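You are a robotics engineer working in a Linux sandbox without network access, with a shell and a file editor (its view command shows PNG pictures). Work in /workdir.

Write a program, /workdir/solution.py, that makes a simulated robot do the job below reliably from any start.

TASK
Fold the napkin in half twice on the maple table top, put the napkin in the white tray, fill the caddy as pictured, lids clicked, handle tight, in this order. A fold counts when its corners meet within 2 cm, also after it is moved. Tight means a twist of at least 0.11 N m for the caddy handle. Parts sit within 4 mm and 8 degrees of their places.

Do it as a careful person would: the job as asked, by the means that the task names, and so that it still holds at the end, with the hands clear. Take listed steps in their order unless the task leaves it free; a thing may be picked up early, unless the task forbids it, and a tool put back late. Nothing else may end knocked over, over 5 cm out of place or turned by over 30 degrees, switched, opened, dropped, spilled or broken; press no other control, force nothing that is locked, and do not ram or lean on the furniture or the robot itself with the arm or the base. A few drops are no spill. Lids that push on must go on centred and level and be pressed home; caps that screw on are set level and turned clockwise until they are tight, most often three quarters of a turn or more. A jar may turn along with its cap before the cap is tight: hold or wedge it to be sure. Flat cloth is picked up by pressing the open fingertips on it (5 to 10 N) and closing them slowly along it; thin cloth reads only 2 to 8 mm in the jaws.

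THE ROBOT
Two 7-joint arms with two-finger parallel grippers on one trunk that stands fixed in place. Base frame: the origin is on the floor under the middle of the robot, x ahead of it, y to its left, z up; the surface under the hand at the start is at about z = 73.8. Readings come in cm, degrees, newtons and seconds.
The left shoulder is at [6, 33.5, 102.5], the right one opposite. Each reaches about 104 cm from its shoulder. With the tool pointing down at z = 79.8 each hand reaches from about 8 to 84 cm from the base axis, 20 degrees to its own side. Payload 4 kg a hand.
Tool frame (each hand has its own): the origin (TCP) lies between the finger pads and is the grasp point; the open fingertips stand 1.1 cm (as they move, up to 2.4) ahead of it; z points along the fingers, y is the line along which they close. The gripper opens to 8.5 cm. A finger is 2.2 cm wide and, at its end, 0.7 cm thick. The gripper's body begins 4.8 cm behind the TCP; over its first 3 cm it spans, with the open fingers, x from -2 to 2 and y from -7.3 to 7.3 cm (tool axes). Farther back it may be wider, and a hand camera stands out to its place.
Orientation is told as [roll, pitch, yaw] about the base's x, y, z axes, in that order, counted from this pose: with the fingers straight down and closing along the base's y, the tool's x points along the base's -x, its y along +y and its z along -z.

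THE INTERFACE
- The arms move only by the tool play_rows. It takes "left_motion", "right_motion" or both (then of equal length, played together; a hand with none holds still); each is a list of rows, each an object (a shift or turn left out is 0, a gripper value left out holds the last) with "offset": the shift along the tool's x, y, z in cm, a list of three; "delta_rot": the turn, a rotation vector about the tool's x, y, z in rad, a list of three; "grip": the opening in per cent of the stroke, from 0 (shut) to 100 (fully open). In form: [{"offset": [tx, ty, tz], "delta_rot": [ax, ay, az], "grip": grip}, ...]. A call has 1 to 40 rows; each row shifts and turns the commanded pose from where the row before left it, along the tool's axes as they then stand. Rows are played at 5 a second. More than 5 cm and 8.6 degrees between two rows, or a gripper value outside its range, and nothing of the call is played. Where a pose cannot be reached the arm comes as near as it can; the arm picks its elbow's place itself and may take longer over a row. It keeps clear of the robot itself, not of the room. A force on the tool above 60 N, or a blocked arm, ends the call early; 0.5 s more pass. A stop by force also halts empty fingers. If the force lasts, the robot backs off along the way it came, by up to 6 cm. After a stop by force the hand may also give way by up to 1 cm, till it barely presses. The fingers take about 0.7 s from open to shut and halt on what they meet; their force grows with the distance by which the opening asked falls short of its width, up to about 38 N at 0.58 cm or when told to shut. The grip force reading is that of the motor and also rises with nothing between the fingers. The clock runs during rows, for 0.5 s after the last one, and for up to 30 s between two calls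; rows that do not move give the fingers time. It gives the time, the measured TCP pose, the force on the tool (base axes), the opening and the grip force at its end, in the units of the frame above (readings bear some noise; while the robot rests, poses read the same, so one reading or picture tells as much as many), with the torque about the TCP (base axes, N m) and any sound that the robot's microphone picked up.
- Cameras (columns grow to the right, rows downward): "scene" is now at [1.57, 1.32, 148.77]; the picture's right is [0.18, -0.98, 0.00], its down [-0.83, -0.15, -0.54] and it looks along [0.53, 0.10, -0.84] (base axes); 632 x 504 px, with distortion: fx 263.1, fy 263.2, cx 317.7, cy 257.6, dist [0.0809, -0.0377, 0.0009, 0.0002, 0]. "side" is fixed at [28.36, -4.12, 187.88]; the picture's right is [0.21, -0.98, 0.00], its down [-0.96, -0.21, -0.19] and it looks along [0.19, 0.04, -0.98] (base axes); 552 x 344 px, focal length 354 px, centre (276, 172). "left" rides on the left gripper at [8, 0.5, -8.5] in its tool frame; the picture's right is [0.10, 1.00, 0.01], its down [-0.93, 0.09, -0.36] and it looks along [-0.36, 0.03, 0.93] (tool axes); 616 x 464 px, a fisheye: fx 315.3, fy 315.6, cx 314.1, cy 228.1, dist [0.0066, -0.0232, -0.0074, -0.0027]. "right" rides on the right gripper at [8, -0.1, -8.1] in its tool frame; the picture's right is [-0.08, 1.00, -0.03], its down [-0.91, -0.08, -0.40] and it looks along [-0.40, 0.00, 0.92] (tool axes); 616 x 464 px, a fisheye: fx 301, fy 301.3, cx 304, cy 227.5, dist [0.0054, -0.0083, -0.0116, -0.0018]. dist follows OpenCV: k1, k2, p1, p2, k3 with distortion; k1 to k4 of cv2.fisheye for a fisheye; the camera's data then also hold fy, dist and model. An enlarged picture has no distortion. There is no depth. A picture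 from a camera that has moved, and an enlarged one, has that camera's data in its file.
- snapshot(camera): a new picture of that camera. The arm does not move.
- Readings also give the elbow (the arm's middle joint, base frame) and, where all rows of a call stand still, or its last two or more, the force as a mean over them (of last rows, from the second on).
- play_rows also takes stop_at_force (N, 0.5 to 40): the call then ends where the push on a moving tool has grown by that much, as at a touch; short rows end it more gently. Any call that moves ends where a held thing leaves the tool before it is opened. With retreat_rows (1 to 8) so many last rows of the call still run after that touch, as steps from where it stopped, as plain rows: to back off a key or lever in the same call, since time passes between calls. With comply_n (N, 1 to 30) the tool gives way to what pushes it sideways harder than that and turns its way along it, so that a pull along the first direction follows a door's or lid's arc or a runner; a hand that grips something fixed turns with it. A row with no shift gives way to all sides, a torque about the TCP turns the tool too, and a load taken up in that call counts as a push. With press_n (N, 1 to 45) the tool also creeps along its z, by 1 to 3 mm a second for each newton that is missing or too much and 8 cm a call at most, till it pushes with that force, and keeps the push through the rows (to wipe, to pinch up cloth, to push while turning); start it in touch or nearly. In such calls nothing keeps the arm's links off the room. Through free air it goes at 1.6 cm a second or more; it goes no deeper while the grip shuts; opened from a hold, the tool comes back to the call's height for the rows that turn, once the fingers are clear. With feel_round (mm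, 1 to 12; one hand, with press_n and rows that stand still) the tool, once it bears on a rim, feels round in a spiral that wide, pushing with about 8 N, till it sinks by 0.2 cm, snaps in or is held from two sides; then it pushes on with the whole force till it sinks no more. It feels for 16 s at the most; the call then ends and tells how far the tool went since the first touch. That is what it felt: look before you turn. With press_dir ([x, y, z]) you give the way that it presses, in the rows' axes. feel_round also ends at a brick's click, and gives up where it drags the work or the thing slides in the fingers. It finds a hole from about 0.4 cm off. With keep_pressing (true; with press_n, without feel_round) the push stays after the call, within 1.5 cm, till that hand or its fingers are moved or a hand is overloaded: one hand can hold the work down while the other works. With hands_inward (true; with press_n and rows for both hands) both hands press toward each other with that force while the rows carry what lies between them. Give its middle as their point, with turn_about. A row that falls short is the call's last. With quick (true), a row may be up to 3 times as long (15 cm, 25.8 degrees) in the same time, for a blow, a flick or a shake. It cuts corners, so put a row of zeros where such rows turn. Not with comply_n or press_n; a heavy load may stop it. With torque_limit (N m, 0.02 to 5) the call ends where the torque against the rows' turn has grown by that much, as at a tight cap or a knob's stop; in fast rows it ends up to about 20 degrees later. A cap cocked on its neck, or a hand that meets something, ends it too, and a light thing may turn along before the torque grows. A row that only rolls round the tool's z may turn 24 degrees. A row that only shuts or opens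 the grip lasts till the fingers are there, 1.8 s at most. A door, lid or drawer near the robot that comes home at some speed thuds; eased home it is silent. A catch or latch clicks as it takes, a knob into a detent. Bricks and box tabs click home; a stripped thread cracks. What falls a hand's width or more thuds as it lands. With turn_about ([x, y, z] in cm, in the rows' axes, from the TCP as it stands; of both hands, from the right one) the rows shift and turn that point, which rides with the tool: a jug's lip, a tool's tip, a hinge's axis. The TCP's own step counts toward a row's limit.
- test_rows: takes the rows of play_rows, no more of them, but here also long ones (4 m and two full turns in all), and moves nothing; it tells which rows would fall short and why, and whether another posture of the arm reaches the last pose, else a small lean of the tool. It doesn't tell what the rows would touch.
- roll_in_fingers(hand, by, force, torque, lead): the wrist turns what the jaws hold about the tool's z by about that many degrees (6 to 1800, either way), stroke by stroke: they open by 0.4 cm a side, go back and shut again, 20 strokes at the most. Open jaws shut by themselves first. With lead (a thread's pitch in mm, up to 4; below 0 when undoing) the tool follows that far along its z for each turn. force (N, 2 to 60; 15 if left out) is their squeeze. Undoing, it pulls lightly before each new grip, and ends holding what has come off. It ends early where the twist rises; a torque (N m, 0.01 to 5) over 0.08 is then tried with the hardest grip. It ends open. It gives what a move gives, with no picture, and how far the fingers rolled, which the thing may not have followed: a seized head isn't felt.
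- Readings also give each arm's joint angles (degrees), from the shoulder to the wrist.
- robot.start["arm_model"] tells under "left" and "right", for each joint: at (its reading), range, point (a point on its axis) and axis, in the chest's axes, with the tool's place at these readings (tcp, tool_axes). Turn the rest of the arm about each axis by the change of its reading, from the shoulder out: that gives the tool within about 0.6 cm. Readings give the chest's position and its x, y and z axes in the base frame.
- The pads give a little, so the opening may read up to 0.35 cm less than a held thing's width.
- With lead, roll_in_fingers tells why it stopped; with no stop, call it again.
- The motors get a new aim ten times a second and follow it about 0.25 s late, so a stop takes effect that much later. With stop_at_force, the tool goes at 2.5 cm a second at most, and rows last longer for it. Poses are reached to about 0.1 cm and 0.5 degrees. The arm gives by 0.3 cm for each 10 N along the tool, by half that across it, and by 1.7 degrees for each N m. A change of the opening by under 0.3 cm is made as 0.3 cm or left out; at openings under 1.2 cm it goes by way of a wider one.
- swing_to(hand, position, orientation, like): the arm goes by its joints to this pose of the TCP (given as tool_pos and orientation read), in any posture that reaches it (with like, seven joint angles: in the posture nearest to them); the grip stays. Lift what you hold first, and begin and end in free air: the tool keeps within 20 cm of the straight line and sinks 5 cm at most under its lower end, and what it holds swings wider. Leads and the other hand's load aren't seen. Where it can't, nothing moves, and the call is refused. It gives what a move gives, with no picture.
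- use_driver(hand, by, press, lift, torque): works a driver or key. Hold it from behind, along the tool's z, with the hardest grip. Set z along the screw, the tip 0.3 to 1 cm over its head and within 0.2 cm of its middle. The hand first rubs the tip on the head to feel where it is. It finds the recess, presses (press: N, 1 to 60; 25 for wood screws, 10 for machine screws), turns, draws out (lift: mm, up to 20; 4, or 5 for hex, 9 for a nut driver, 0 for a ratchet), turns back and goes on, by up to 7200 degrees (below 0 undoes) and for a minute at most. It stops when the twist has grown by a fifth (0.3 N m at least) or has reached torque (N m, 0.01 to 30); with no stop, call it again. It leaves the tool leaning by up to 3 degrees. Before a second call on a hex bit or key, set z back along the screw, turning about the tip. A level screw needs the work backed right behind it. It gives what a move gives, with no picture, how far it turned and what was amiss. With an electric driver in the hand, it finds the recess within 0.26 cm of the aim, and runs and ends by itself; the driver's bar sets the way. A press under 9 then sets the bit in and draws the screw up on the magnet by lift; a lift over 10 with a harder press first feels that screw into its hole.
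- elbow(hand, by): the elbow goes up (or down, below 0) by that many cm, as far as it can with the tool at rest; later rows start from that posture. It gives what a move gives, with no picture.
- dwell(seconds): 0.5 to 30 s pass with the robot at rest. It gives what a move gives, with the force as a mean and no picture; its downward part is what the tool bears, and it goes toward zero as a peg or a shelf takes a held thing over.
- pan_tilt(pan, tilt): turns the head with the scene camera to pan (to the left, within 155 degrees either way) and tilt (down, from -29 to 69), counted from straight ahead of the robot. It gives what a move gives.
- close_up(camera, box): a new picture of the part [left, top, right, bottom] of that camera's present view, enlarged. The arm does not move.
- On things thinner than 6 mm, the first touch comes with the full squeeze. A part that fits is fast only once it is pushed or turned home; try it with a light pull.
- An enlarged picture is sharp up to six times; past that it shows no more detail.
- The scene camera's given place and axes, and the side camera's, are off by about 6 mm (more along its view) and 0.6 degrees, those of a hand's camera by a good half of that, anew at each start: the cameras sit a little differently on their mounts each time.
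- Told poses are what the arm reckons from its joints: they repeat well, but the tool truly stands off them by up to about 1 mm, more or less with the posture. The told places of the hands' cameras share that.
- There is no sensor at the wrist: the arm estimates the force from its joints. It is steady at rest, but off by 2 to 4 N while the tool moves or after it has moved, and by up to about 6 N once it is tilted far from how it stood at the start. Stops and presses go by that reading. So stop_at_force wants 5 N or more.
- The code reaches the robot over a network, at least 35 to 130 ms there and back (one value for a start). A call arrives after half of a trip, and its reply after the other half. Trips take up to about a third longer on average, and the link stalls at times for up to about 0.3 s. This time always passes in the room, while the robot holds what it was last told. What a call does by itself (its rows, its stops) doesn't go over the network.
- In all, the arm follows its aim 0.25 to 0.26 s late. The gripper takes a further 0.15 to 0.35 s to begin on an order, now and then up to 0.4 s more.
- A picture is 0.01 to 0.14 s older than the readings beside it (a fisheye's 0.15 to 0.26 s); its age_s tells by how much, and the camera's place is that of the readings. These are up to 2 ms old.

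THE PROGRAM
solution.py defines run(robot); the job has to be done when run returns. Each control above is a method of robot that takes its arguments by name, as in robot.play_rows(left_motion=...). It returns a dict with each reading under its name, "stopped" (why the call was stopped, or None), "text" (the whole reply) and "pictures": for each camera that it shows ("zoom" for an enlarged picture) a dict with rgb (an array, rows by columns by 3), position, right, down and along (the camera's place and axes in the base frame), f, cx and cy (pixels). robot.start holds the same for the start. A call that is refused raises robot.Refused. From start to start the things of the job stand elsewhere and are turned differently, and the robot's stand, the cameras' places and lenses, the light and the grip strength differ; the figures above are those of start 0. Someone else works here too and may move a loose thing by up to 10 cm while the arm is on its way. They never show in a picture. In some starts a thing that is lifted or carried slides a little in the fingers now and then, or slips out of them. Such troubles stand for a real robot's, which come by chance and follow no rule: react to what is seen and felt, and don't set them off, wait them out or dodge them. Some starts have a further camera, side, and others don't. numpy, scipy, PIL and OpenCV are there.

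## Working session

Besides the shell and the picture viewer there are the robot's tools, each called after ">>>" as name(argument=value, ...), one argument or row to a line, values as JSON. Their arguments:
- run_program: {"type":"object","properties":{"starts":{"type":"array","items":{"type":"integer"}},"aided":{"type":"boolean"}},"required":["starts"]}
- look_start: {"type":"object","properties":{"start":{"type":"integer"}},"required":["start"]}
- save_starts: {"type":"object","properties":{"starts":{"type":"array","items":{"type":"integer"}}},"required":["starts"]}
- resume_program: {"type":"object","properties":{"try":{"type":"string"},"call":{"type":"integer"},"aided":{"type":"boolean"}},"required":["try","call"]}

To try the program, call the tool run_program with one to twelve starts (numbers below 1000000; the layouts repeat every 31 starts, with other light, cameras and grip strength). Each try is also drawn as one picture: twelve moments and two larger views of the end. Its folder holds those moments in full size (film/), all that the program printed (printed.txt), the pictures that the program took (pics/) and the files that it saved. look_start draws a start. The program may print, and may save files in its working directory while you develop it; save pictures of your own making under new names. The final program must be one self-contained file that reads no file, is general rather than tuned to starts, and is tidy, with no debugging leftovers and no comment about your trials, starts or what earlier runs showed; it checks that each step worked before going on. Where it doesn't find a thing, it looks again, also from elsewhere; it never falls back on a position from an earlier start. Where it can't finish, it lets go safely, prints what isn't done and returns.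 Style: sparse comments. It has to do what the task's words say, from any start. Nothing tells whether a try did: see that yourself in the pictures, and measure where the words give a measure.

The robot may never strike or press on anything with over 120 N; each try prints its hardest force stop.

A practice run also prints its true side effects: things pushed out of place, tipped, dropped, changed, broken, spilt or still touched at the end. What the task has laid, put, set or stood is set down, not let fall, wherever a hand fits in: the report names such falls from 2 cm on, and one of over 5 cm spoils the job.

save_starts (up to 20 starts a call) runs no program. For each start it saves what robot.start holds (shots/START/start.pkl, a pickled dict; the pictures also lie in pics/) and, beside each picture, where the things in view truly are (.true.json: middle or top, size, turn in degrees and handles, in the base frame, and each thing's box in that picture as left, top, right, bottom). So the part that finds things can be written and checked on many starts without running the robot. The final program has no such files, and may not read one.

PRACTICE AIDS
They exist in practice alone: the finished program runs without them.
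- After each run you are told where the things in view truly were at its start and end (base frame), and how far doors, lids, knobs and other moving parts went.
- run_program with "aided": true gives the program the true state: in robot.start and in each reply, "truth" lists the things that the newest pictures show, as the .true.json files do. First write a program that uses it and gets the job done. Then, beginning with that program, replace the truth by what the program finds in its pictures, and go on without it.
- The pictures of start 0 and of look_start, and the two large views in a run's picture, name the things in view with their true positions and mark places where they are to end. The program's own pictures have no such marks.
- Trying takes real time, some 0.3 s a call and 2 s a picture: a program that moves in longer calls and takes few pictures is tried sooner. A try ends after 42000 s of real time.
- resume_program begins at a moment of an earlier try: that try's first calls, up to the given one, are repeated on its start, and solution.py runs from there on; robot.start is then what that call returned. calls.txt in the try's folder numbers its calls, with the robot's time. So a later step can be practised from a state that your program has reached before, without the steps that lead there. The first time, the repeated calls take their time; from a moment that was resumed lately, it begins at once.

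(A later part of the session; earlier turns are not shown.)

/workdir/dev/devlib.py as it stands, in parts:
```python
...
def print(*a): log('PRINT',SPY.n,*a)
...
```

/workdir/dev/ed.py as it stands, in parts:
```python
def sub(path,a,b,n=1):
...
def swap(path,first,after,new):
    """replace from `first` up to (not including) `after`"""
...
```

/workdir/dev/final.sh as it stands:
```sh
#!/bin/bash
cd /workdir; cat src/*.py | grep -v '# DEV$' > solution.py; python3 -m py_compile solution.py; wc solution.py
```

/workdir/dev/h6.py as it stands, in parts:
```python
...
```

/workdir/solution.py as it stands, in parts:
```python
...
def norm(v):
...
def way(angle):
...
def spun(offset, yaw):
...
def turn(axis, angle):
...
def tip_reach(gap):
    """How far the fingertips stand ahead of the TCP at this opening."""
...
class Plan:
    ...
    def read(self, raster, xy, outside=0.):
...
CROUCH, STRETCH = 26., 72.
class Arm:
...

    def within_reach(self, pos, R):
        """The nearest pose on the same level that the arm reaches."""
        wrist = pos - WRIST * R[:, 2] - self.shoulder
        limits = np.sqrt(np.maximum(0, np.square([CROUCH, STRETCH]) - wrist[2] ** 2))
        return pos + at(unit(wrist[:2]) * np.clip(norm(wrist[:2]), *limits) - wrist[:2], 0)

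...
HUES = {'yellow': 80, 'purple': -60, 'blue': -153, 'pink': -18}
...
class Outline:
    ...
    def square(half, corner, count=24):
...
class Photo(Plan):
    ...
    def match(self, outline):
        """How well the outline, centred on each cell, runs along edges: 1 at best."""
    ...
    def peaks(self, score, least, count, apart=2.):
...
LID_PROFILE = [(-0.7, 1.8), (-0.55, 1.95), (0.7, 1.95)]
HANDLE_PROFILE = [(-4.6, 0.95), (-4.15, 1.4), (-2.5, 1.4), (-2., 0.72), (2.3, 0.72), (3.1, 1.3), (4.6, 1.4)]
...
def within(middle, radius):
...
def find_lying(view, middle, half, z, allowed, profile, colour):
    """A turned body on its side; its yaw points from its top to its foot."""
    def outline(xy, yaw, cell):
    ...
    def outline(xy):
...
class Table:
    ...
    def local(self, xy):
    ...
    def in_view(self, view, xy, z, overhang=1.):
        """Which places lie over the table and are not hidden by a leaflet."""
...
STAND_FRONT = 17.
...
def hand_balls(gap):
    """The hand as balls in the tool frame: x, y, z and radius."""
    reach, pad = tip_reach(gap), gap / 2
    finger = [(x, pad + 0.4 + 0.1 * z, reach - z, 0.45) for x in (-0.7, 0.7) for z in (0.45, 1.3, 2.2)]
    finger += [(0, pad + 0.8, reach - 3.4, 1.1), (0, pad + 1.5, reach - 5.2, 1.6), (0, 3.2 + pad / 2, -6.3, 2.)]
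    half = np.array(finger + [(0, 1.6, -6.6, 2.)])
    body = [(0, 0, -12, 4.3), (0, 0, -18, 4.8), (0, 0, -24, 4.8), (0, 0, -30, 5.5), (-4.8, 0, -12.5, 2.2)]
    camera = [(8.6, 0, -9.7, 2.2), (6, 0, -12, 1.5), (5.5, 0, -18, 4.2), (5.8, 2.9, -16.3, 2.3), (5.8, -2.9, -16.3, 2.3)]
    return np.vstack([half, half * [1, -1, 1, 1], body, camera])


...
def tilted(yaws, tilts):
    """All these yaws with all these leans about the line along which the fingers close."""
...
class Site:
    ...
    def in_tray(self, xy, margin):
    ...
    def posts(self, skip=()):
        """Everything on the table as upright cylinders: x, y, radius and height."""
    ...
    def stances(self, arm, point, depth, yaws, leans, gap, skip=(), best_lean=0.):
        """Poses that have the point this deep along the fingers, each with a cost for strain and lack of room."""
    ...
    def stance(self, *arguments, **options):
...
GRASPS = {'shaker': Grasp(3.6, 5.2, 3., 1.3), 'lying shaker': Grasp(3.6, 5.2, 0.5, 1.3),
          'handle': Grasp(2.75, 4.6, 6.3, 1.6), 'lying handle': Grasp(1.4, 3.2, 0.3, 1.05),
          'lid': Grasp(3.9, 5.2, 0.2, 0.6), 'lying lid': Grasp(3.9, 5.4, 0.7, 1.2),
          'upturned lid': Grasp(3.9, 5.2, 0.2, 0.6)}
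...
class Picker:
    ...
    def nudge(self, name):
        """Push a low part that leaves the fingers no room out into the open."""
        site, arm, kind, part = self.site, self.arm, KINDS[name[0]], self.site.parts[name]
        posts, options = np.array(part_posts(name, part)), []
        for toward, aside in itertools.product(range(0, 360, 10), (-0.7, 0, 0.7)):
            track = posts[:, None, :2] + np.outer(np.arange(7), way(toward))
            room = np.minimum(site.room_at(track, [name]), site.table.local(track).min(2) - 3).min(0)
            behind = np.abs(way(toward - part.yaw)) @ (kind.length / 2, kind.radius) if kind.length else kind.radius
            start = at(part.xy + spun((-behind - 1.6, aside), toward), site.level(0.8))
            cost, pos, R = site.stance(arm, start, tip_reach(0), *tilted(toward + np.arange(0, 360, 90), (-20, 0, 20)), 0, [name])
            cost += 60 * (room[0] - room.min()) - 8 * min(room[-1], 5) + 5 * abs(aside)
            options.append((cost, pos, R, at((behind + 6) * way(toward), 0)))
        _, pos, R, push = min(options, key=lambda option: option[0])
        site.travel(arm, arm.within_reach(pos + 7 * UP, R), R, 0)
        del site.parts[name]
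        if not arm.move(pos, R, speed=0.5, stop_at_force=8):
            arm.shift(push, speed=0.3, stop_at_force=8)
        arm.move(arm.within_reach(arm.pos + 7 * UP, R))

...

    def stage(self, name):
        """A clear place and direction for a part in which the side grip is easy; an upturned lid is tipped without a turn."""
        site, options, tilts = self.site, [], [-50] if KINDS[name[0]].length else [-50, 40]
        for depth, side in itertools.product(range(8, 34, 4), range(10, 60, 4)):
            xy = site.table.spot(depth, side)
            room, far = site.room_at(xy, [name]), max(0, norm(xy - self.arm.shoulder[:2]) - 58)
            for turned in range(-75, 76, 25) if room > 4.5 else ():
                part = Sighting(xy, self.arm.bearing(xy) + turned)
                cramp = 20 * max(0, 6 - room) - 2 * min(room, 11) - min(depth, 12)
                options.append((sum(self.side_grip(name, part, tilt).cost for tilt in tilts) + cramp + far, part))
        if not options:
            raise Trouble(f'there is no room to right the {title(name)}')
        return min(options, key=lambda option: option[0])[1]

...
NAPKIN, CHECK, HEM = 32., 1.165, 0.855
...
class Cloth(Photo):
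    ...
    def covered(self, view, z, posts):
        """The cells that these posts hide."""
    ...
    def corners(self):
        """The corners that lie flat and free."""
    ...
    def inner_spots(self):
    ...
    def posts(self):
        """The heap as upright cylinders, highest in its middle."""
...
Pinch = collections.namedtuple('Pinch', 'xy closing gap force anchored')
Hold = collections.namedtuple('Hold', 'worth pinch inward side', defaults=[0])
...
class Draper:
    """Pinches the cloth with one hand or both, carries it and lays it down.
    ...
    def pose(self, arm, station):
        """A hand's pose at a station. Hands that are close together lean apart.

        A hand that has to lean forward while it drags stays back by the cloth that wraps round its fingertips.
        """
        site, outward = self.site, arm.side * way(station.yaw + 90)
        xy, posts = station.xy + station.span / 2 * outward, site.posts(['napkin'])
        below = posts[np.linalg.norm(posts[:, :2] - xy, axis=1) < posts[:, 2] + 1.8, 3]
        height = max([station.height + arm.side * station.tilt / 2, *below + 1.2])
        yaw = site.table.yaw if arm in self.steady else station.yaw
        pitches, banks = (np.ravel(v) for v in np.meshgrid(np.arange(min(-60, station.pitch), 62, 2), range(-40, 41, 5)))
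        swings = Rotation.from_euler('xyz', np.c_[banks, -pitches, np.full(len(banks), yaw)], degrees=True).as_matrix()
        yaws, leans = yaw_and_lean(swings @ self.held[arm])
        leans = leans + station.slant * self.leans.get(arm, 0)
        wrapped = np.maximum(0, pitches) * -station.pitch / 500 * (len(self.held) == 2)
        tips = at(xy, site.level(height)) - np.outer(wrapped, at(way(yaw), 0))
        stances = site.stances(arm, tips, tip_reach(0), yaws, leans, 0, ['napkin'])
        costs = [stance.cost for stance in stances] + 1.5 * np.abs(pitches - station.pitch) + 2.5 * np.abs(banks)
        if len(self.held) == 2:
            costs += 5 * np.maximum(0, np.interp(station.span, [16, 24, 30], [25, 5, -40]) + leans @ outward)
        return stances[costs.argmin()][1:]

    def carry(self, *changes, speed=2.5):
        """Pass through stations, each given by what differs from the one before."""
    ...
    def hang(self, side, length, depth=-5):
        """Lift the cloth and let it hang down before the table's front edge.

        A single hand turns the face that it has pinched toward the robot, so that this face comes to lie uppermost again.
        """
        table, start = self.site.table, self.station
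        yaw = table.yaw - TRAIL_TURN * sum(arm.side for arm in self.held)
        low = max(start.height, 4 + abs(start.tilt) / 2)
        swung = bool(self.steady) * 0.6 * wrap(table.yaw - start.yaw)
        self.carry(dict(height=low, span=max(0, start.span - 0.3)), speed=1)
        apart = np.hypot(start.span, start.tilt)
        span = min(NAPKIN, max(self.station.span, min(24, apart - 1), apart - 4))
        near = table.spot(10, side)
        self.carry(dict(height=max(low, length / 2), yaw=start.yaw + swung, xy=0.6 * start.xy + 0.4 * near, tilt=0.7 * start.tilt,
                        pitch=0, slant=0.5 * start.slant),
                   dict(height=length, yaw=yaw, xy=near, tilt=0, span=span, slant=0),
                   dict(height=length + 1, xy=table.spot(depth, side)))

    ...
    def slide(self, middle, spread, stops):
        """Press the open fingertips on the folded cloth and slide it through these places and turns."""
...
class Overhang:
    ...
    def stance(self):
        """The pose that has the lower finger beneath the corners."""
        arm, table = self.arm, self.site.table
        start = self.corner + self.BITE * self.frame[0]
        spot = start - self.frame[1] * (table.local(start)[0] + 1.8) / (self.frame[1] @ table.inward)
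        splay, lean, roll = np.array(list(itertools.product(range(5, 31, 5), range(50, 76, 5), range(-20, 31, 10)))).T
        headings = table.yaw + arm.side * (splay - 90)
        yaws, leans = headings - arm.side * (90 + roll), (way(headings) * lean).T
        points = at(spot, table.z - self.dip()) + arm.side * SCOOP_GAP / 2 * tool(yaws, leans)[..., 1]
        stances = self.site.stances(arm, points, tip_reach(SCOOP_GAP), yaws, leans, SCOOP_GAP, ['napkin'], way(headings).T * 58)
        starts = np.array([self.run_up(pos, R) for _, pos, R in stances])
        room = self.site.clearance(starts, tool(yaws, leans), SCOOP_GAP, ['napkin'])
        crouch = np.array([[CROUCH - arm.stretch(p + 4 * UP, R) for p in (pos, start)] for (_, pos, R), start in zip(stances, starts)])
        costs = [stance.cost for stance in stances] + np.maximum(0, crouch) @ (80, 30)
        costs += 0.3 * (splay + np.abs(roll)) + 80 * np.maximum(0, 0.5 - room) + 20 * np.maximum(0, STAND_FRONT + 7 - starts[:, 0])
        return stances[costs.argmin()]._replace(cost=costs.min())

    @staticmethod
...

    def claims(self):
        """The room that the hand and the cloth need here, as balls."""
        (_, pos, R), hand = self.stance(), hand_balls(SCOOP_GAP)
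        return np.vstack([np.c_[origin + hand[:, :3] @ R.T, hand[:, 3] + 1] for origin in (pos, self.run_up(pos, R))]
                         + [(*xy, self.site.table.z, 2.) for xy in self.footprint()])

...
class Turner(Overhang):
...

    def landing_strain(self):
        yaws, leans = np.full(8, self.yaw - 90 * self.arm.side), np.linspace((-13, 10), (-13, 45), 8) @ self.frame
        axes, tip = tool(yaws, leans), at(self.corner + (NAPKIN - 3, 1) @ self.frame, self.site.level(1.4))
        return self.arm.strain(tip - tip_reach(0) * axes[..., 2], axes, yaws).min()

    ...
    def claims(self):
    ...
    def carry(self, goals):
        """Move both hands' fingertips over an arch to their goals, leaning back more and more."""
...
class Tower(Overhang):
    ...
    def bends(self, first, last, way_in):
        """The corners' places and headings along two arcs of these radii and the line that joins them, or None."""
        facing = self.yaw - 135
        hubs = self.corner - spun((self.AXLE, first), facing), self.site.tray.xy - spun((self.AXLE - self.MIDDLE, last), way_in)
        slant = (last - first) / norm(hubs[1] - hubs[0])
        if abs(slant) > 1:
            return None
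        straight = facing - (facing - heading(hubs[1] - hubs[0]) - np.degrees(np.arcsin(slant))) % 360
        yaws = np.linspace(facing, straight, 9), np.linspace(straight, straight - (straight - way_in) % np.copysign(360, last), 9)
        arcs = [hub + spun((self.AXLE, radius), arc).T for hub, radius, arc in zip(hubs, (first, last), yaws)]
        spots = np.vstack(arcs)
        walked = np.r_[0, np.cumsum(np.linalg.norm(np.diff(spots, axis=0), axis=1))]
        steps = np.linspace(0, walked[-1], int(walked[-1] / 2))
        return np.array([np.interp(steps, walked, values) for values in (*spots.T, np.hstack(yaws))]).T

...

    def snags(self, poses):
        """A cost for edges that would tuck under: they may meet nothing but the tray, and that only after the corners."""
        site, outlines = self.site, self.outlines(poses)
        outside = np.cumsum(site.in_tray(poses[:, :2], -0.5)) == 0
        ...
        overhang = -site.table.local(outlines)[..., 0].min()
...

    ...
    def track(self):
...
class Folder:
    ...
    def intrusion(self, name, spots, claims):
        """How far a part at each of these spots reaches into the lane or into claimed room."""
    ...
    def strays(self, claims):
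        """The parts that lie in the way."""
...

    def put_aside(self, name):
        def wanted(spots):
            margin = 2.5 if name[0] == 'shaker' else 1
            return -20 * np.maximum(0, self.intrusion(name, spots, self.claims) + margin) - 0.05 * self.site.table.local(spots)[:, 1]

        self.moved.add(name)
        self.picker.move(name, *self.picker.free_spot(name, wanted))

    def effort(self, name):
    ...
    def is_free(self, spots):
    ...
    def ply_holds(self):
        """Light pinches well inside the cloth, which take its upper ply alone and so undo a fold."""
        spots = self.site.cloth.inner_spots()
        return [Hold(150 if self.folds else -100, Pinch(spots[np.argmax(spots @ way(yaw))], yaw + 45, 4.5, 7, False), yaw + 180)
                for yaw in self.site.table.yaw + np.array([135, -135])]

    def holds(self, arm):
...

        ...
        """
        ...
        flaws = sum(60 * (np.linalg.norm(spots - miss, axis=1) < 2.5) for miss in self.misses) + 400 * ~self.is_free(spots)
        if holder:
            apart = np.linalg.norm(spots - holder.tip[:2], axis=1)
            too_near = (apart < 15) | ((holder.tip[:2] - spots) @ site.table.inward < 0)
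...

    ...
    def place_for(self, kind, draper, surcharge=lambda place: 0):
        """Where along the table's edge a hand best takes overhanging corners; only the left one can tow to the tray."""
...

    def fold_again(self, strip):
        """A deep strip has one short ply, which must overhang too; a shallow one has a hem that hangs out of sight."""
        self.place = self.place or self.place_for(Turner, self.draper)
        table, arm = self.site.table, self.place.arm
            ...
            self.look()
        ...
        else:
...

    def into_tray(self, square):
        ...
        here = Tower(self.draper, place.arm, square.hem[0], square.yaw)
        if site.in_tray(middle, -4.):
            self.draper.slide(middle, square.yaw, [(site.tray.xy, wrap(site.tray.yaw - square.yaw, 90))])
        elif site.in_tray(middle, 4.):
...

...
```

```bash
cd /workdir && cp solution.py /tmp/before.py && cat > dev/wrapl.py <<'EOF'
import tokenize,io,glob
LIM=120
def once(text):
    lines=text.split('\n')
    toks=list(tokenize.generate_tokens(io.StringIO(text).readline))
    stack=[];c={}
    prev=None
    for t in toks:
        r,col=t.start
        line=lines[r-1] if r<=len(lines) else ''
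        if len(line)>LIM and not line.endswith('# DEV') and stack and prev is not None and prev.end[0]==r and t.type not in (tokenize.NL,tokenize.NEWLINE):
            pr=None
            if t.string=='for': pr=0
            elif t.string in('if','else'): pr=1
            elif prev.string==',' and not stack[-1][2]: pr=1.5
            elif t.string in('and','or'): pr=2
            elif t.string in '+-&|' and t.type==tokenize.OP and prev.string not in '(,[=' and line[t.end[1]]==' ': pr=2.5
            if pr is not None:
                ind=stack[-1][1]+1
                a,b=line[:col].rstrip(),' '*ind+line[col:]
                if len(a)<=LIM and len(b)<=LIM and not any(s[0]==r and s[1]>=col for s in stack):
                    c.setdefault(r,[]).append((3*len(stack)+pr-len(a)/200,a,b,col))
        if t.type==tokenize.OP and t.string in '([{': stack.append([r,col,False])
        elif t.type==tokenize.OP and t.string in ')]}':
            s=stack.pop()
            if s[0]!=r and s[0] in c: c[s[0]]=[x for x in c[s[0]] if x[3]>s[1]]
        elif stack and t.string=='for': stack[-1][2]=True
        elif stack and t.string=='in': stack[-1][2]=False
        prev=t
    for r,opts in c.items():
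        if opts:
            cost,a,b,_=min(opts)
            if cost<8.2: lines[r-1]=a+'\n'+b; print(a+'\n'+b)
    return '\n'.join(lines)
for f in sorted(glob.glob('src/*.py')):
    t=once(open(f).read()); open(f,'w').write(t)
EOF
python3 dev/wrapl.py; dev/final.sh; echo ------; grep -v '# DEV$' src/*.py | awk -F'.py:' 'length($2)>120 {print substr($1,5,1) ":" $2}'
```

```text
        return (5 * np.maximum(0, stretch - 70) + 60 * np.maximum(0, stretch - STRETCH)
                + 15 * np.maximum(0, 17 - from_other)
                + 6 * np.maximum(0, 32 - stretch) + 60 * np.maximum(0, CROUCH - stretch)
                + 7 * np.maximum(0, 3 - elbow_ahead)
        self.bot.call('swing_to', hand=self.name, position=pos.tolist(), orientation=angles.tolist(),
                      like=posture.tolist())
        return max(np.median(view.sample(at(filling.xy - back * way(yaw), z) + arch).min(1))
                   for back in (3.3, 3.45, 3.6))
    for xy, _, quality in photo.peaks(photo.match(outline(middle)) * wooden * within(middle, radius)(view, photo.xy, z),
                                      0.2, 1):
    around = np.min([photo.gather(light, 0.7 * np.exp(1j * np.radians(a + np.arange(0, 60, 10))))
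                     for a in range(0, 360, 60)], 0)
    light = [view.sample(lifted(Outline.circle(radius).placed(xy).points, top)).mean(1)
             for radius in (1.2, 1.35, 1.5, 1.65)]
    camera = [(8.6, 0, -9.7, 2.2), (6, 0, -12, 1.5), (5.5, 0, -18, 4.2), (5.8, 2.9, -16.3, 2.3),
              (5.8, -2.9, -16.3, 2.3)]
    return [(*(part.xy + s * way(part.yaw)), kind.radius + 0.3 * bool(s), part.foot + kind.height)
            for s in {-end, 0, end}]
            lowest = max(lowest, *(self.level(SHAKER_HEIGHT + 0.7) + (balls[:, 3] - balls[:, :3] @ axes[2]).max()
                                   for axes in (arm.axes, R)))
                self.arm = self.arm or min(self.bot.arms,
                                           key=lambda arm: norm(self.caddy.xy - arm.shoulder[:2]) + 8 * arm.side)
            seen = find_lying(view, middle, radius, z, allowed, LID_PROFILE if colour in HUES
                              else HANDLE_PROFILE, colour)
            self.parts.update({(kind, colour): part
                               for colour, part in seen.items() if not self.state_of((kind, colour))})
                     for pair in zip(self.grips(name, part, facing=facing),
                                     self.grips(name, goal, TILTS, skip, facing))]
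            cost, pos, R = site.stance(arm, start, tip_reach(0), *tilted(toward + np.arange(0, 360, 90), (-20, 0, 20)),
                                       0, [name])
        return self.site.stances(self.arm, point, 1.4, *tilted([part.yaw + 180], [tilt]), GRASPS[name[0]].gap,
                                 [name])[0]
                self.set_down(*self.free_spot(self.name,
                                              lambda spots: -0.3 * np.abs(np.linalg.norm(spots - here, axis=1) - 8)))
        open_top = table.in_view(view, self.xy, table.z, 5) & ~self.covered(view, table.z,
                                                                            site.posts(['napkin', 'tray']))
ARCH = [(0.02, 3.8), (0.08, 6.8), (0.17, 9.3), (0.29, 11.2), (0.42, 12.2), (0.55, 12), (0.68, 10.4), (0.81, 7.8),
        (0.92, 4.8),
    a, b = (np.array([pos + hand_balls(gap)[:, :3] @ R.T for *_, pos, R in poses])
            for poses, gap in zip((first, second), gaps))
        pitches, banks = (np.ravel(v)
                          for v in np.meshgrid(np.arange(min(-60, station.pitch), 62, 2), range(-40, 41, 5)))
        amiss = {arm: max(norm(arm.pos - track[-1][0]), angle_between(arm.axes, track[-1][1]) / 9)
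                 for arm, track in tracks.items()}
        self.carry(dict(height=max(low, length / 2), yaw=start.yaw + swung, xy=0.6 * start.xy + 0.4 * near,
                        tilt=0.7 * start.tilt,
        bot.play({arm: arm.rows([(arm.pos - inward * (gap - 1) / 2, arm.axes) for gap in gaps], gaps)
                  for arm in bot.arms})
                                 leans @ turn(UP, -spin)[:2, :2], SCOOP_GAP, ['napkin'])
                    for xy, spin in [(middle, 0), *stops]]
                options.append((sum(stance.cost for stance in stances) + 300 * (np.abs(np.diff(rolls)).max() > 180),
                                arm, stances))
        stances = self.site.stances(arm, points, tip_reach(SCOOP_GAP), yaws, leans, SCOOP_GAP, ['napkin'],
                                    way(headings).T * 58)
        crouch = np.array([[CROUCH - arm.stretch(p + 4 * UP, R) for p in (pos, start)]
                           for (_, pos, R), start in zip(stances, starts)])
        costs += 0.3 * (splay + np.abs(roll)) + 80 * np.maximum(0, 0.5 - room) + 20 * np.maximum(0, STAND_FRONT + 7
                                                                                                 - starts[:, 0])
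        return self.stance().cost + 25 * cramp + 15 * sum(max(0, 5 - norm(self.corner - xy))
                                                          for xy in self.draper.blocked_at)
        poses = [(arm.pos - R @ [0, arm.side * (SCOOP_GAP - gap) / 2, tip_reach(gap) - tip_reach(SCOOP_GAP)], R)
                 for gap in gaps]
        return self.corner + list(itertools.product((0, NAPKIN), range(0, 31, 2))) @ np.array([self.frame[0],
                                                                                               self.site.table.inward])
        bites = {arm: np.add(self.CORNER_DROP, (0, (arm.tip[:2] - self.corner) @ self.frame[1])),
                 other: self.CREASE_DROP}
        hubs = self.corner - spun((self.AXLE, first), facing), self.site.tray.xy - spun((self.AXLE - self.MIDDLE, last),
                                                                                        way_in)
        yaws = np.linspace(facing, straight, 9), np.linspace(straight,
                                                             straight - (straight - way_in) % np.copysign(360, last), 9)
        offsets = self.MIDDLE * np.array([(-1, 1), (-1, -1), (-0.6, 0.6), (-0.6, -0.6), (-1.5, 0.5), (-1.5, -0.5),
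                                          (-2, 0), (0, 0)])
        room = min(site.room_at(outlines, ['napkin', 'tray']).min(),
                   site.room_at(outlines[outside, :4], ['napkin']).min(initial=9))
            stance = self.site.stance(self.arm, tip, tip_reach(0), np.full(len(leans), yaw + spin), leans, 3.,
                                      ['napkin'], leans[-1])
        return np.vstack([super().claims()]
                         + [(*xy, self.site.table.z, 2.) for xy in np.vstack(self.outlines(self.track.poses))])
        return [name for name, part in self.site.parts.items()
                if self.intrusion(name, part_posts(name, part), claims).max() > 0]
            return -20 * np.maximum(0, self.intrusion(name, spots, self.claims)
                                    + margin) - 0.05 * self.site.table.local(spots)[:, 1]
        return [Hold(150 if self.folds
                     else -100, Pinch(spots[np.argmax(spots @ way(yaw))], yaw + 45, 4.5, 7, False), yaw + 180)
        flaws = sum(60 * (np.linalg.norm(spots - miss, axis=1) < 2.5)
                    for miss in self.misses) + 400 * ~self.is_free(spots)
        return sorted((hold._replace(worth=hold.worth - flaw) for hold, flaw in zip(holds, flaws)),
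                      key=lambda hold: -hold.worth)
        lengths = np.array([(station.xy - corner.xy) @ site.table.inward
                            for corner, arm in zip(self.open_hem(), site.bot.arms)
                            if site.room_at(np.linspace(corner.xy, arm.tip[:2], 20), ['napkin', 'tray']).min() > 0]
                           or [FREE_LENGTH])
        places = [kind(draper, arm, table.spot(-kind.OVERHANG, lane + arm.side * side),
                       table.yaw + arm.side * kind.SKEW)
        draper.carry(*(dict(xy=table.spot(inward, side), height=height, pitch=-10) for inward, height in BACK_ARCH),
                     speed=1.5)
        goal = corner + spun((amiss[0] + 0.15 * np.sign(amiss[0]), along * (abs(along) > 1.5)),
                             table.yaw) + spun(offset, spin)
  2956  17449 153127 solution.py
------
f:        """A clear place and direction for a part in which the side grip is easy; an upturned lid is tipped without a turn."""
h:        """Points a centimetre apart, anticlockwise round the cloth, and how plainly each lies on a flat, straight hem."""
i:        """The best stances for these hands' pinches. Two hands are to end side by side at the goal, one turned by spin."""
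i:        A single hand turns the face that it has pinched toward the robot, so that this face comes to lie uppermost again.
i:        """The two points of the outline that stand out most near the far corner; plies that lie apart leave a notch between."""
i:        """A cost for edges that would tuck under: they may meet nothing but the tray, and that only after the corners."""
i:        """Pass along the track and watch the tray. If it moves, follow it, and higher, in case the cloth has caught its rim."""
i:        return np.vstack([self.place_for(kind, Draper(cleared), lambda place: 12 * len(self.strays(place.claims()))).claims()
i:        """Pinch two neighbouring corners at once, where they lie free. A slanting pinch lets a hand lean out farther."""
i:        choices = itertools.product(bot.arms, range(6, 29, 2)) if kind is Turner else itertools.product([bot.left], range(-16, 29, 2))
i:        """Bring the once folded napkin to where one end overhangs, pressing nearer to the end that has farther to go."""
i:        """Slide the napkin's corners over the table's edge, turned so that they lie on the left, and tow it from there."""
i:        elif abs(spin) < 10 and abs((here.corner - place.corner) @ table.inward) < 0.5 and here.cost() < place.cost() + 25:
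```

```bash
cd /workdir && grep -n -B4 -A4 "0.2, 1):" src/d_find.py; grep -n -B3 -A3 "open_top = " src/h_cloth.py; grep -n -A2 "Points a centimetre" src/h_cloth.py; grep -n '"""\|#' src/d_find.py src/h_cloth.py | grep -v DEV | cut -c1-170
```

```text
152-
153-    photo = Photo(view, middle, radius + 9, z, floor=0.2)
154-    wooden = photo.mean(is_warm(photo.tint), 0.6) > 0.8
155-    for xy, _, quality in photo.peaks(photo.match(outline(middle)) * wooden * within(middle, radius)(view, photo.xy, z),
156:                                      0.2, 1):
157-        for reach in (0.4, 0.2):
158-            xy, _, share = snap(view, outline(xy), xy, 0, z, reach, turns=False)
159-        if quality + share > 0.7:
160-            return Sighting(xy, 0., (quality + share) / 2)
27-        self.view = view  # DEV
28-        super().__init__(view, middle, half, site.level(0.2), 0.15)
29-        self.blue = -self.tint.real - self.tint.imag
30:        open_top = table.in_view(view, self.xy, table.z, 5) & ~self.covered(view, table.z,
31-                                                                            site.posts(['napkin', 'tray']))
32-        open_top &= self.rgb.max(2) > 25
33-        checks = open_top & (self.blue > 0.2) & (hue_gap(self.tint, 'blue') < 35)
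110:        """Points a centimetre apart, anticlockwise round the cloth, and how plainly each lies on a flat, straight hem."""
111-        line = max(cv2.findContours(self.mask.astype(np.uint8), cv2.RETR_EXTERNAL, cv2.CHAIN_APPROX_NONE)[0], key=len)
112-        line = ndimage.gaussian_filter1d(self.to_xy(line[::-1, 0]), 2, axis=0, mode='wrap') @ [1, 1j]
src/d_find.py:39:    """Shakers are known by the seven holes in their white tops."""
src/d_find.py:58:    """Lids are smooth discs of a strong colour."""
src/d_find.py:73:    """Give each colour the sighting that suits it best."""
src/d_find.py:83:    """The caddy's place, with its yaw from the colours of its rings."""
src/d_find.py:103:    """A turned body on its side; its yaw points from its top to its foot."""
src/d_find.py:133:    """A shaker on its side shows its coloured filling, with the white top beyond one end."""
src/d_find.py:175:    """An upturned lid is shaded just inside its rim."""
src/d_find.py:197:    """The table top with the leaflets on it. Its own axes run inward from the front edge and left from the end."""
src/d_find.py:250:        """Which places lie over the table and are not hidden by a leaflet."""
src/h_cloth.py:16:    """How well the samples in a window show stripes along both of its axes, from 0 to about 1."""
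src/h_cloth.py:22:    """The checked napkin as a picture shows it."""
src/h_cloth.py:52:        """The cells that these posts hide."""
src/h_cloth.py:65:        """Places that look like the napkin's own corners. Their edges run along yaw and yaw + 90 degrees."""
src/h_cloth.py:88:        """The corners that lie flat and free."""
src/h_cloth.py:92:        """The two corners of a whole hem that lies stretched out nearest to the robot, or none."""
src/h_cloth.py:104:        """The spots that are cloth even if the heap stands up and hides the table behind it."""
src/h_cloth.py:110:        """Points a centimetre apart, anticlockwise round the cloth, and how plainly each lies on a flat, straight hem."""
src/h_cloth.py:126:        """The folded cloth as a rectangle that faces about this way. The hem is its near side, from left to right."""
src/h_cloth.py:138:        """How evenly the checks run on round about a place."""
src/h_cloth.py:143:        """The heap as upright cylinders, highest in its middle."""
```

```bash
cd /workdir && cat > /tmp/e.py <<'EOF'
exec(open('dev/ed.py').read())
swap('b', "        return (5 * np.maximum(0, stretch - 70)", "\n\n    def within_reach", '''        return (5 * np.maximum(0, stretch - 70) + 60 * np.maximum(0, stretch - STRETCH)
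                + 15 * np.maximum(0, 17 - from_other) + 6 * np.maximum(0, 32 - stretch)
                + 60 * np.maximum(0, CROUCH - stretch) + 7 * np.maximum(0, 3 - elbow_ahead)
                + 2 * np.maximum(0, roll - 130) + 0.03 * roll + 6 * np.maximum(0, bend - 108))''')
swap('d', "    for xy, _, quality in photo.peaks(photo.match(outline(middle)) * wooden", "\n        for reach in (0.4, 0.2):", '''    score = photo.match(outline(middle)) * wooden * within(middle, radius)(view, photo.xy, z)
    for xy, _, quality in photo.peaks(score, 0.2, 1):''')
swap('e', "    camera = [(8.6, 0, -9.7, 2.2)", "\n    return np.vstack([half", "    camera = [(8.6, 0, -9.7, 2.2), (6, 0, -12, 1.5), (5.5, 0, -18, 4.2)] + [(5.8, y, -16.3, 2.3) for y in (2.9, -2.9)]")
swap('e', "            seen = find_lying(view, middle, radius, z, allowed, LID_PROFILE", "\n        else:", '''            profile = LID_PROFILE if colour in HUES else HANDLE_PROFILE
            seen = find_lying(view, middle, radius, z, allowed, profile, colour)''')
swap('f', "            cost, pos, R = site.stance(arm, start, tip_reach(0), *tilted(toward", "\n            cost += 60", '''            yaws, leans = tilted(toward + np.arange(0, 360, 90), (-20, 0, 20))
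            cost, pos, R = site.stance(arm, start, tip_reach(0), yaws, leans, 0, [name])''')
swap('f', "        return self.site.stances(self.arm, point, 1.4, *tilted([part.yaw + 180], [tilt])", "\n\n    def stage", '''        return self.site.stance(self.arm, point, 1.4, *tilted([part.yaw + 180], [tilt]), GRASPS[name[0]].gap, [name])''')
swap('h', "        open_top = table.in_view", "\n        checks = ", '''        open_top = table.in_view(view, self.xy, table.z, 5) & (self.rgb.max(2) > 25)
        open_top &= ~self.covered(view, table.z, site.posts(['napkin', 'tray']))''')
sub('h', "Points a centimetre apart, anticlockwise round the cloth, and how plainly each lies on a flat, straight hem.", "Points a centimetre apart, anticlockwise round the cloth, and how plainly each lies on a straight hem.")
swap('i', "ARCH = [(0.02", "\n\nPinch = ", '''ARCH = [(0.02, 3.8), (0.08, 6.8), (0.17, 9.3), (0.29, 11.2), (0.42, 12.2), (0.55, 12), (0.68, 10.4), (0.81, 7.8),
        (0.92, 4.8), (0.98, 2.6), (1, 1.4)]''')
swap('i', "        pitches, banks = (np.ravel(v)", "\n        swings = Rot", '''        pitches, banks = map(np.ravel, np.meshgrid(np.arange(min(-60, station.pitch), 62, 2), range(-40, 41, 5)))''')
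swap('i', "        self.carry(dict(height=max(low, length / 2)", "\n                   dict(height=length, yaw=yaw", '''        self.carry(dict(height=max(low, length / 2), yaw=start.yaw + swung, xy=0.6 * start.xy + 0.4 * near,
                        tilt=0.7 * start.tilt, pitch=0, slant=0.5 * start.slant),''')
swap('i', "        costs += 0.3 * (splay + np.abs(roll))", "\n        return stances[costs.argmin()]._replace", '''        costs += 0.3 * (splay + np.abs(roll)) + 80 * np.maximum(0, 0.5 - room)
        costs += 20 * np.maximum(0, STAND_FRONT + 7 - starts[:, 0])''')
swap('i', "        return self.stance().cost + 25 * cramp", "\n\n    def claims", '''        blocked = sum(max(0, 5 - norm(self.corner - xy)) for xy in self.draper.blocked_at)
        return self.stance().cost + 25 * cramp + 15 * blocked''')
swap('i', "        return self.corner + list(itertools.product((0, NAPKIN), range(0, 31, 2)))", "\n\n    def landing_strain", '''        frame = np.array([self.frame[0], self.site.table.inward])
        return self.corner + list(itertools.product((0, NAPKIN), range(0, 31, 2))) @ frame''')
swap('i', "        hubs = self.corner - spun((self.AXLE, first), facing)", "\n        slant = (last", '''        hubs = (self.corner - spun((self.AXLE, first), facing),
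                self.site.tray.xy - spun((self.AXLE - self.MIDDLE, last), way_in))''')
swap('i', "        yaws = np.linspace(facing, straight, 9)", "\n        arcs = [hub", '''        yaws = (np.linspace(facing, straight, 9),
                np.linspace(straight, straight - (straight - way_in) % np.copysign(360, last), 9))''')
swap('i', "        offsets = self.MIDDLE * np.array([(-1, 1)", "\n\n    def snags", '''        offsets = np.array([(-1, 1), (-1, -1), (-0.6, 0.6), (-0.6, -0.6), (-1.5, 0.5), (-1.5, -0.5), (-2, 0), (0, 0)])
        return np.stack([poses[:, :2] + spun(offset, poses[:, 2]).T for offset in self.MIDDLE * offsets], 1)''')
swap('i', "            return -20 * np.maximum(0, self.intrusion(name, spots, self.claims)", "\n\n        self.moved.add", '''            overlap = np.maximum(0, self.intrusion(name, spots, self.claims) + margin)
            return -20 * overlap - 0.05 * self.site.table.local(spots)[:, 1]''')
swap('i', "        spots = self.site.cloth.inner_spots()", "\n                for yaw in self.site.table.yaw + np.array([135", '''        spots, worth = self.site.cloth.inner_spots(), 150 if self.folds else -100
        return [Hold(worth, Pinch(spots[np.argmax(spots @ way(yaw))], yaw + 45, 4.5, 7, False), yaw + 180)''')
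swap('i', "        flaws = sum(60 * (np.linalg.norm(spots - miss, axis=1) < 2.5)", "\n        if holder:", '''        misses = sum(np.linalg.norm(spots - miss, axis=1) < 2.5 for miss in self.misses)
        flaws = 60 * misses + 400 * ~self.is_free(spots)''')
swap('i', "        goal = corner + spun((amiss[0] + 0.15", "\n\n    def fold_again", '''        shift = spun((amiss[0] + 0.15 * np.sign(amiss[0]), along * (abs(along) > 1.5)), table.yaw)
        self.draper.slide(corner + offset, yaw + 90, [(corner + shift + spun(offset, spin), spin)])''')
sub('f', "A clear place and direction for a part in which the side grip is easy; an upturned lid is tipped without a turn.", "A clear place and direction in which the side grip is easy; an upturned lid is tipped without a turn.")
sub('i', "The best stances for these hands' pinches. Two hands are to end side by side at the goal, one turned by spin.", "The best stances for these pinches. Two hands are to end side by side at the goal, one turned by spin.")
sub('i', "A single hand turns the face that it has pinched toward the robot, so that this face comes to lie uppermost again.", "A single hand turns the face that it has pinched toward the robot, so that it comes to lie uppermost again.")
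sub('i', "The two points of the outline that stand out most near the far corner; plies that lie apart leave a notch between.", "The two points that stand out most near the far corner; plies that lie apart leave a notch between them.")
sub('i', "A cost for edges that would tuck under: they may meet nothing but the tray, and that only after the corners.", "A cost for edges that would tuck under: they may meet only the tray, and that after the corners.")
sub('i', "Pass along the track and watch the tray. If it moves, follow it, and higher, in case the cloth has caught its rim.", "Pass along the track. If the tray moves, follow it, and higher, in case the cloth has caught its rim.")
swap('i', "        return np.vstack([self.place_for(kind, Draper(cleared)", "\n\n    def put_aside", '''        places = [self.place_for(kind, Draper(cleared), lambda place: 12 * len(self.strays(place.claims())))
                  for kind in (Turner, Tower)]
        return np.vstack([place.claims() for place in places])''')
sub('i', "Pinch two neighbouring corners at once, where they lie free. A slanting pinch lets a hand lean out farther.", "Pinch two neighbouring corners at once, where they lie free. A slanting pinch lets a hand reach farther.")
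sub('i', "        choices = itertools.product(bot.arms, range(6, 29, 2)) if kind is Turner else itertools.product([bot.left], range(-16, 29, 2))", "        arms, sides = (bot.arms, range(6, 29, 2)) if kind is Turner else ([bot.left], range(-16, 29, 2))")
sub('i', '''table.yaw + arm.side * kind.SKEW)
                  for arm, side in choices]''', '''table.yaw + arm.side * kind.SKEW) for arm, side in itertools.product(arms, sides)]''')
sub('i', "Bring the once folded napkin to where one end overhangs, pressing nearer to the end that has farther to go.", "Bring the once folded napkin to where one end overhangs, pressing near the end that has farther to go.")
sub('i', "Slide the napkin's corners over the table's edge, turned so that they lie on the left, and tow it from there.", "Slide the napkin's corners over the table's edge, turned to the left, and tow it from there.")
sub('i', '''        if site.in_tray(middle, -4.):
            self.draper.slide(middle, square.yaw, [(site.tray.xy''', '''        overhangs = abs(spin) < 10 and abs((here.corner - place.corner) @ table.inward) < 0.5
        if site.in_tray(middle, -4.):
            self.draper.slide(middle, square.yaw, [(site.tray.xy''')
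sub('i', "        elif abs(spin) < 10 and abs((here.corner - place.corner) @ table.inward) < 0.5 and here.cost()", "        elif overhangs and here.cost()")
EOF
python3 /tmp/e.py && dev/final.sh && awk 'length>120' solution.py; python3 - <<'EOF'
import ast,difflib
a=ast.unparse(ast.parse(open('/tmp/before.py').read())).split('\n'); b=ast.unparse(ast.parse(open('/workdir/solution.py').read())).split('\n')
for l in difflib.unified_diff(a,b,n=0,lineterm=''):
    if not l.startswith('@@') and '"""' not in l: print(l[:230])
EOF
grep -n "log(\|SPY\|snapshot(s\|corners(s\|corner_zoom\|truth" solution.py
```

```text
  2947  17467 152466 solution.py
--- 
+++ 
-    for xy, _, quality in photo.peaks(photo.match(outline(middle)) * wooden * within(middle, radius)(view, photo.xy, z), 0.2, 1):
+    score = photo.match(outline(middle)) * wooden * within(middle, radius)(view, photo.xy, z)
+    for xy, _, quality in photo.peaks(score, 0.2, 1):
-    camera = [(8.6, 0, -9.7, 2.2), (6, 0, -12, 1.5), (5.5, 0, -18, 4.2), (5.8, 2.9, -16.3, 2.3), (5.8, -2.9, -16.3, 2.3)]
+    camera = [(8.6, 0, -9.7, 2.2), (6, 0, -12, 1.5), (5.5, 0, -18, 4.2)] + [(5.8, y, -16.3, 2.3) for y in (2.9, -2.9)]
-            seen = find_lying(view, middle, radius, z, allowed, LID_PROFILE if colour in HUES else HANDLE_PROFILE, colour)
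+            profile = LID_PROFILE if colour in HUES else HANDLE_PROFILE
+            seen = find_lying(view, middle, radius, z, allowed, profile, colour)
-            cost, pos, R = site.stance(arm, start, tip_reach(0), *tilted(toward + np.arange(0, 360, 90), (-20, 0, 20)), 0, [name])
+            yaws, leans = tilted(toward + np.arange(0, 360, 90), (-20, 0, 20))
+            cost, pos, R = site.stance(arm, start, tip_reach(0), yaws, leans, 0, [name])
-        return self.site.stances(self.arm, point, 1.4, *tilted([part.yaw + 180], [tilt]), GRASPS[name[0]].gap, [name])[0]
+        return self.site.stance(self.arm, point, 1.4, *tilted([part.yaw + 180], [tilt]), GRASPS[name[0]].gap, [name])
-        open_top = table.in_view(view, self.xy, table.z, 5) & ~self.covered(view, table.z, site.posts(['napkin', 'tray']))
-        open_top &= self.rgb.max(2) > 25
+        open_top = table.in_view(view, self.xy, table.z, 5) & (self.rgb.max(2) > 25)
+        open_top &= ~self.covered(view, table.z, site.posts(['napkin', 'tray']))
-        pitches, banks = (np.ravel(v) for v in np.meshgrid(np.arange(min(-60, station.pitch), 62, 2), range(-40, 41, 5)))
+        pitches, banks = map(np.ravel, np.meshgrid(np.arange(min(-60, station.pitch), 62, 2), range(-40, 41, 5)))
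-        A single hand turns the face that it has pinched toward the robot, so that this face comes to lie uppermost again.
+        A single hand turns the face that it has pinched toward the robot, so that it comes to lie uppermost again.
-        costs += 0.3 * (splay + np.abs(roll)) + 80 * np.maximum(0, 0.5 - room) + 20 * np.maximum(0, STAND_FRONT + 7 - starts[:, 0])
+        costs += 0.3 * (splay + np.abs(roll)) + 80 * np.maximum(0, 0.5 - room)
+        costs += 20 * np.maximum(0, STAND_FRONT + 7 - starts[:, 0])
-        return self.stance().cost + 25 * cramp + 15 * sum((max(0, 5 - norm(self.corner - xy)) for xy in self.draper.blocked_at))
+        blocked = sum((max(0, 5 - norm(self.corner - xy)) for xy in self.draper.blocked_at))
+        return self.stance().cost + 25 * cramp + 15 * blocked
-        return self.corner + list(itertools.product((0, NAPKIN), range(0, 31, 2))) @ np.array([self.frame[0], self.site.table.inward])
+        frame = np.array([self.frame[0], self.site.table.inward])
+        return self.corner + list(itertools.product((0, NAPKIN), range(0, 31, 2))) @ frame
-        offsets = self.MIDDLE * np.array([(-1, 1), (-1, -1), (-0.6, 0.6), (-0.6, -0.6), (-1.5, 0.5), (-1.5, -0.5), (-2, 0), (0, 0)])
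-        return np.stack([poses[:, :2] + spun(offset, poses[:, 2]).T for offset in offsets], 1)
+        offsets = np.array([(-1, 1), (-1, -1), (-0.6, 0.6), (-0.6, -0.6), (-1.5, 0.5), (-1.5, -0.5), (-2, 0), (0, 0)])
+        return np.stack([poses[:, :2] + spun(offset, poses[:, 2]).T for offset in self.MIDDLE * offsets], 1)
-        return np.vstack([self.place_for(kind, Draper(cleared), lambda place: 12 * len(self.strays(place.claims()))).claims() for kind in (Turner, Tower)])
+        places = [self.place_for(kind, Draper(cleared), lambda place: 12 * len(self.strays(place.claims()))) for kind in (Turner, Tower)]
+        return np.vstack([place.claims() for place in places])
-            return -20 * np.maximum(0, self.intrusion(name, spots, self.claims) + margin) - 0.05 * self.site.table.local(spots)[:, 1]
+            overlap = np.maximum(0, self.intrusion(name, spots, self.claims) + margin)
+            return -20 * overlap - 0.05 * self.site.table.local(spots)[:, 1]
-        spots = self.site.cloth.inner_spots()
-        return [Hold(150 if self.folds else -100, Pinch(spots[np.argmax(spots @ way(yaw))], yaw + 45, 4.5, 7, False), yaw + 180) for yaw in self.site.table.yaw + np.array([135, -135])]
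+        spots, worth = (self.site.cloth.inner_spots(), 150 if self.folds else -100)
+        return [Hold(worth, Pinch(spots[np.argmax(spots @ way(yaw))], yaw + 45, 4.5, 7, False), yaw + 180) for yaw in self.site.table.yaw + np.array([135, -135])]
-        flaws = sum((60 * (np.linalg.norm(spots - miss, axis=1) < 2.5) for miss in self.misses)) + 400 * ~self.is_free(spots)
+        misses = sum((np.linalg.norm(spots - miss, axis=1) < 2.5 for miss in self.misses))
+        flaws = 60 * misses + 400 * ~self.is_free(spots)
-        choices = itertools.product(bot.arms, range(6, 29, 2)) if kind is Turner else itertools.product([bot.left], range(-16, 29, 2))
-        places = [kind(draper, arm, table.spot(-kind.OVERHANG, lane + arm.side * side), table.yaw + arm.side * kind.SKEW) for arm, side in choices]
+        arms, sides = (bot.arms, range(6, 29, 2)) if kind is Turner else ([bot.left], range(-16, 29, 2))
+        places = [kind(draper, arm, table.spot(-kind.OVERHANG, lane + arm.side * side), table.yaw + arm.side * kind.SKEW) for arm, side in itertools.product(arms, sides)]
-        goal = corner + spun((amiss[0] + 0.15 * np.sign(amiss[0]), along * (abs(along) > 1.5)), table.yaw) + spun(offset, spin)
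-        self.draper.slide(corner + offset, yaw + 90, [(goal, spin)])
+        shift = spun((amiss[0] + 0.15 * np.sign(amiss[0]), along * (abs(along) > 1.5)), table.yaw)
+        self.draper.slide(corner + offset, yaw + 90, [(corner + shift + spun(offset, spin), spin)])
+        overhangs = abs(spin) < 10 and abs((here.corner - place.corner) @ table.inward) < 0.5
-        elif abs(spin) < 10 and abs((here.corner - place.corner) @ table.inward) < 0.5 and (here.cost() < place.cost() + 25):
+        elif overhangs and here.cost() < place.cost() + 25:
411:    logs = np.log(np.asarray(rgb, np.float32) + 8)
535:        logs = np.log(soft + 25)
1781:    def likely_corners(self):
1804:    def corners(self):
1808:    def near_corners(self):
2332:    def outer_corners(self, near):
```

```bash
cd /workdir && cp -r src src_v23 && (timeout 25 python3 dev/h6.py src 2>&1 | tail -8); cat dev/vw.py | head -40; python3 - <<'EOF'
import ast,builtins
t=ast.parse(open('/workdir/solution.py').read())
defined=set(dir(builtins))
for n in ast.walk(t):
    if isinstance(n,(ast.FunctionDef,ast.ClassDef)): defined.add(n.name)
    elif isinstance(n,ast.Name) and isinstance(n.ctx,ast.Store): defined.add(n.id)
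    elif isinstance(n,ast.arg): defined.add(n.arg)
    elif isinstance(n,ast.alias): defined.add((n.asname or n.name).split('.')[0])
    elif isinstance(n,ast.ExceptHandler) and n.name: defined.add(n.name)
used={n.id for n in ast.walk(t) if isinstance(n,ast.Name) and isinstance(n.ctx,ast.Load)}|{n.attr for n in ast.walk(t) if isinstance(n,ast.Attribute) and isinstance(n.ctx,ast.Load)}
print('undefined',{n.id for n in ast.walk(t) if isinstance(n,ast.Name) and isinstance(n.ctx,ast.Load)}-defined)
print('unused',[n.name for n in ast.walk(t) if isinstance(n,(ast.FunctionDef,ast.ClassDef)) and n.name not in used])
print('unused consts',[x.id for n in t.body if isinstance(n,ast.Assign) for x in ast.walk(n.targets[0]) if isinstance(x,ast.Name) and x.id not in used])
print('unused attrs',{n.attr for n in ast.walk(t) if isinstance(n,ast.Attribute) and isinstance(n.ctx,ast.Store)}-used)
EOF
```

```text
30 | right t21 c7 x51.2 low50.4 | left t53 c249 x23.9 low10.9
22 | right t19 c7 x54.9 low54.1 | left t53 c121 x24.8 low16.9
15 | right t20 c181 x20.2 low15.5 | left t68 c468 x16.9 low11.0
28 | right t37 c7 x42.3 low38.5 | left t43 c8 x42.0 low37.8
26 | left t53 c9 x37.8 low34.8 | left t45 c8 x37.0 low33.3
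19 | left t53 c7 x45.2 low41.7 | left t49 c7 x44.9 low41.5
# offline: load(run,tag) -> site with .cloth, truth
import pickle,glob,types
src=''.join(open(f).read() for f in sorted(glob.glob('/workdir/src/*.py')))
exec(compile(src,'src','exec'))
np.set_printoptions(precision=2,suppress=True,linewidth=200)
def log(*a): pass
def snapshot(*a): pass
class Fake:
    Refused=KeyError
    def __init__(s,k): s.start=pickle.load(open(f'/workdir/dev/starts/{k}.pkl','rb'))
def load(run,tag):
    k=int(run.split('start')[1]); bot=Bot(Fake(k)); site=Site(bot); b=bot
    d=pickle.load(open(f'/workdir/runs/{run}/state_{tag}.pkl','rb'))
    b.errors,b.whites,b.wood=d['errors'],d['whites'],d['wood']; site.table=Table.__new__(Table); site.table.__dict__.update(d['table'])
    site.caddy,site.tray=Sighting(*d['caddy']),Sighting(*d['tray']); site.parts={n:Sighting(*p) for n,p in d['parts'].items()}
    site.fitted,site.ahead,site.arm,site.heap=d['fitted'],d['ahead'],getattr(b,d['arm']),d['heap']
    v,truth=pickle.load(open(f'/workdir/runs/{run}/view_{tag}.pkl','rb')); v['rgb']=cv2.imdecode(v['rgb'],1)
    view=View.__new__(View); view.__dict__.update(v)
    site.cloth=Cloth(site,view,site.table.spot(17,48),36)
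    return site,truth
undefined set()
unused ['run', '__add__']
unused consts []
unused attrs set()
```

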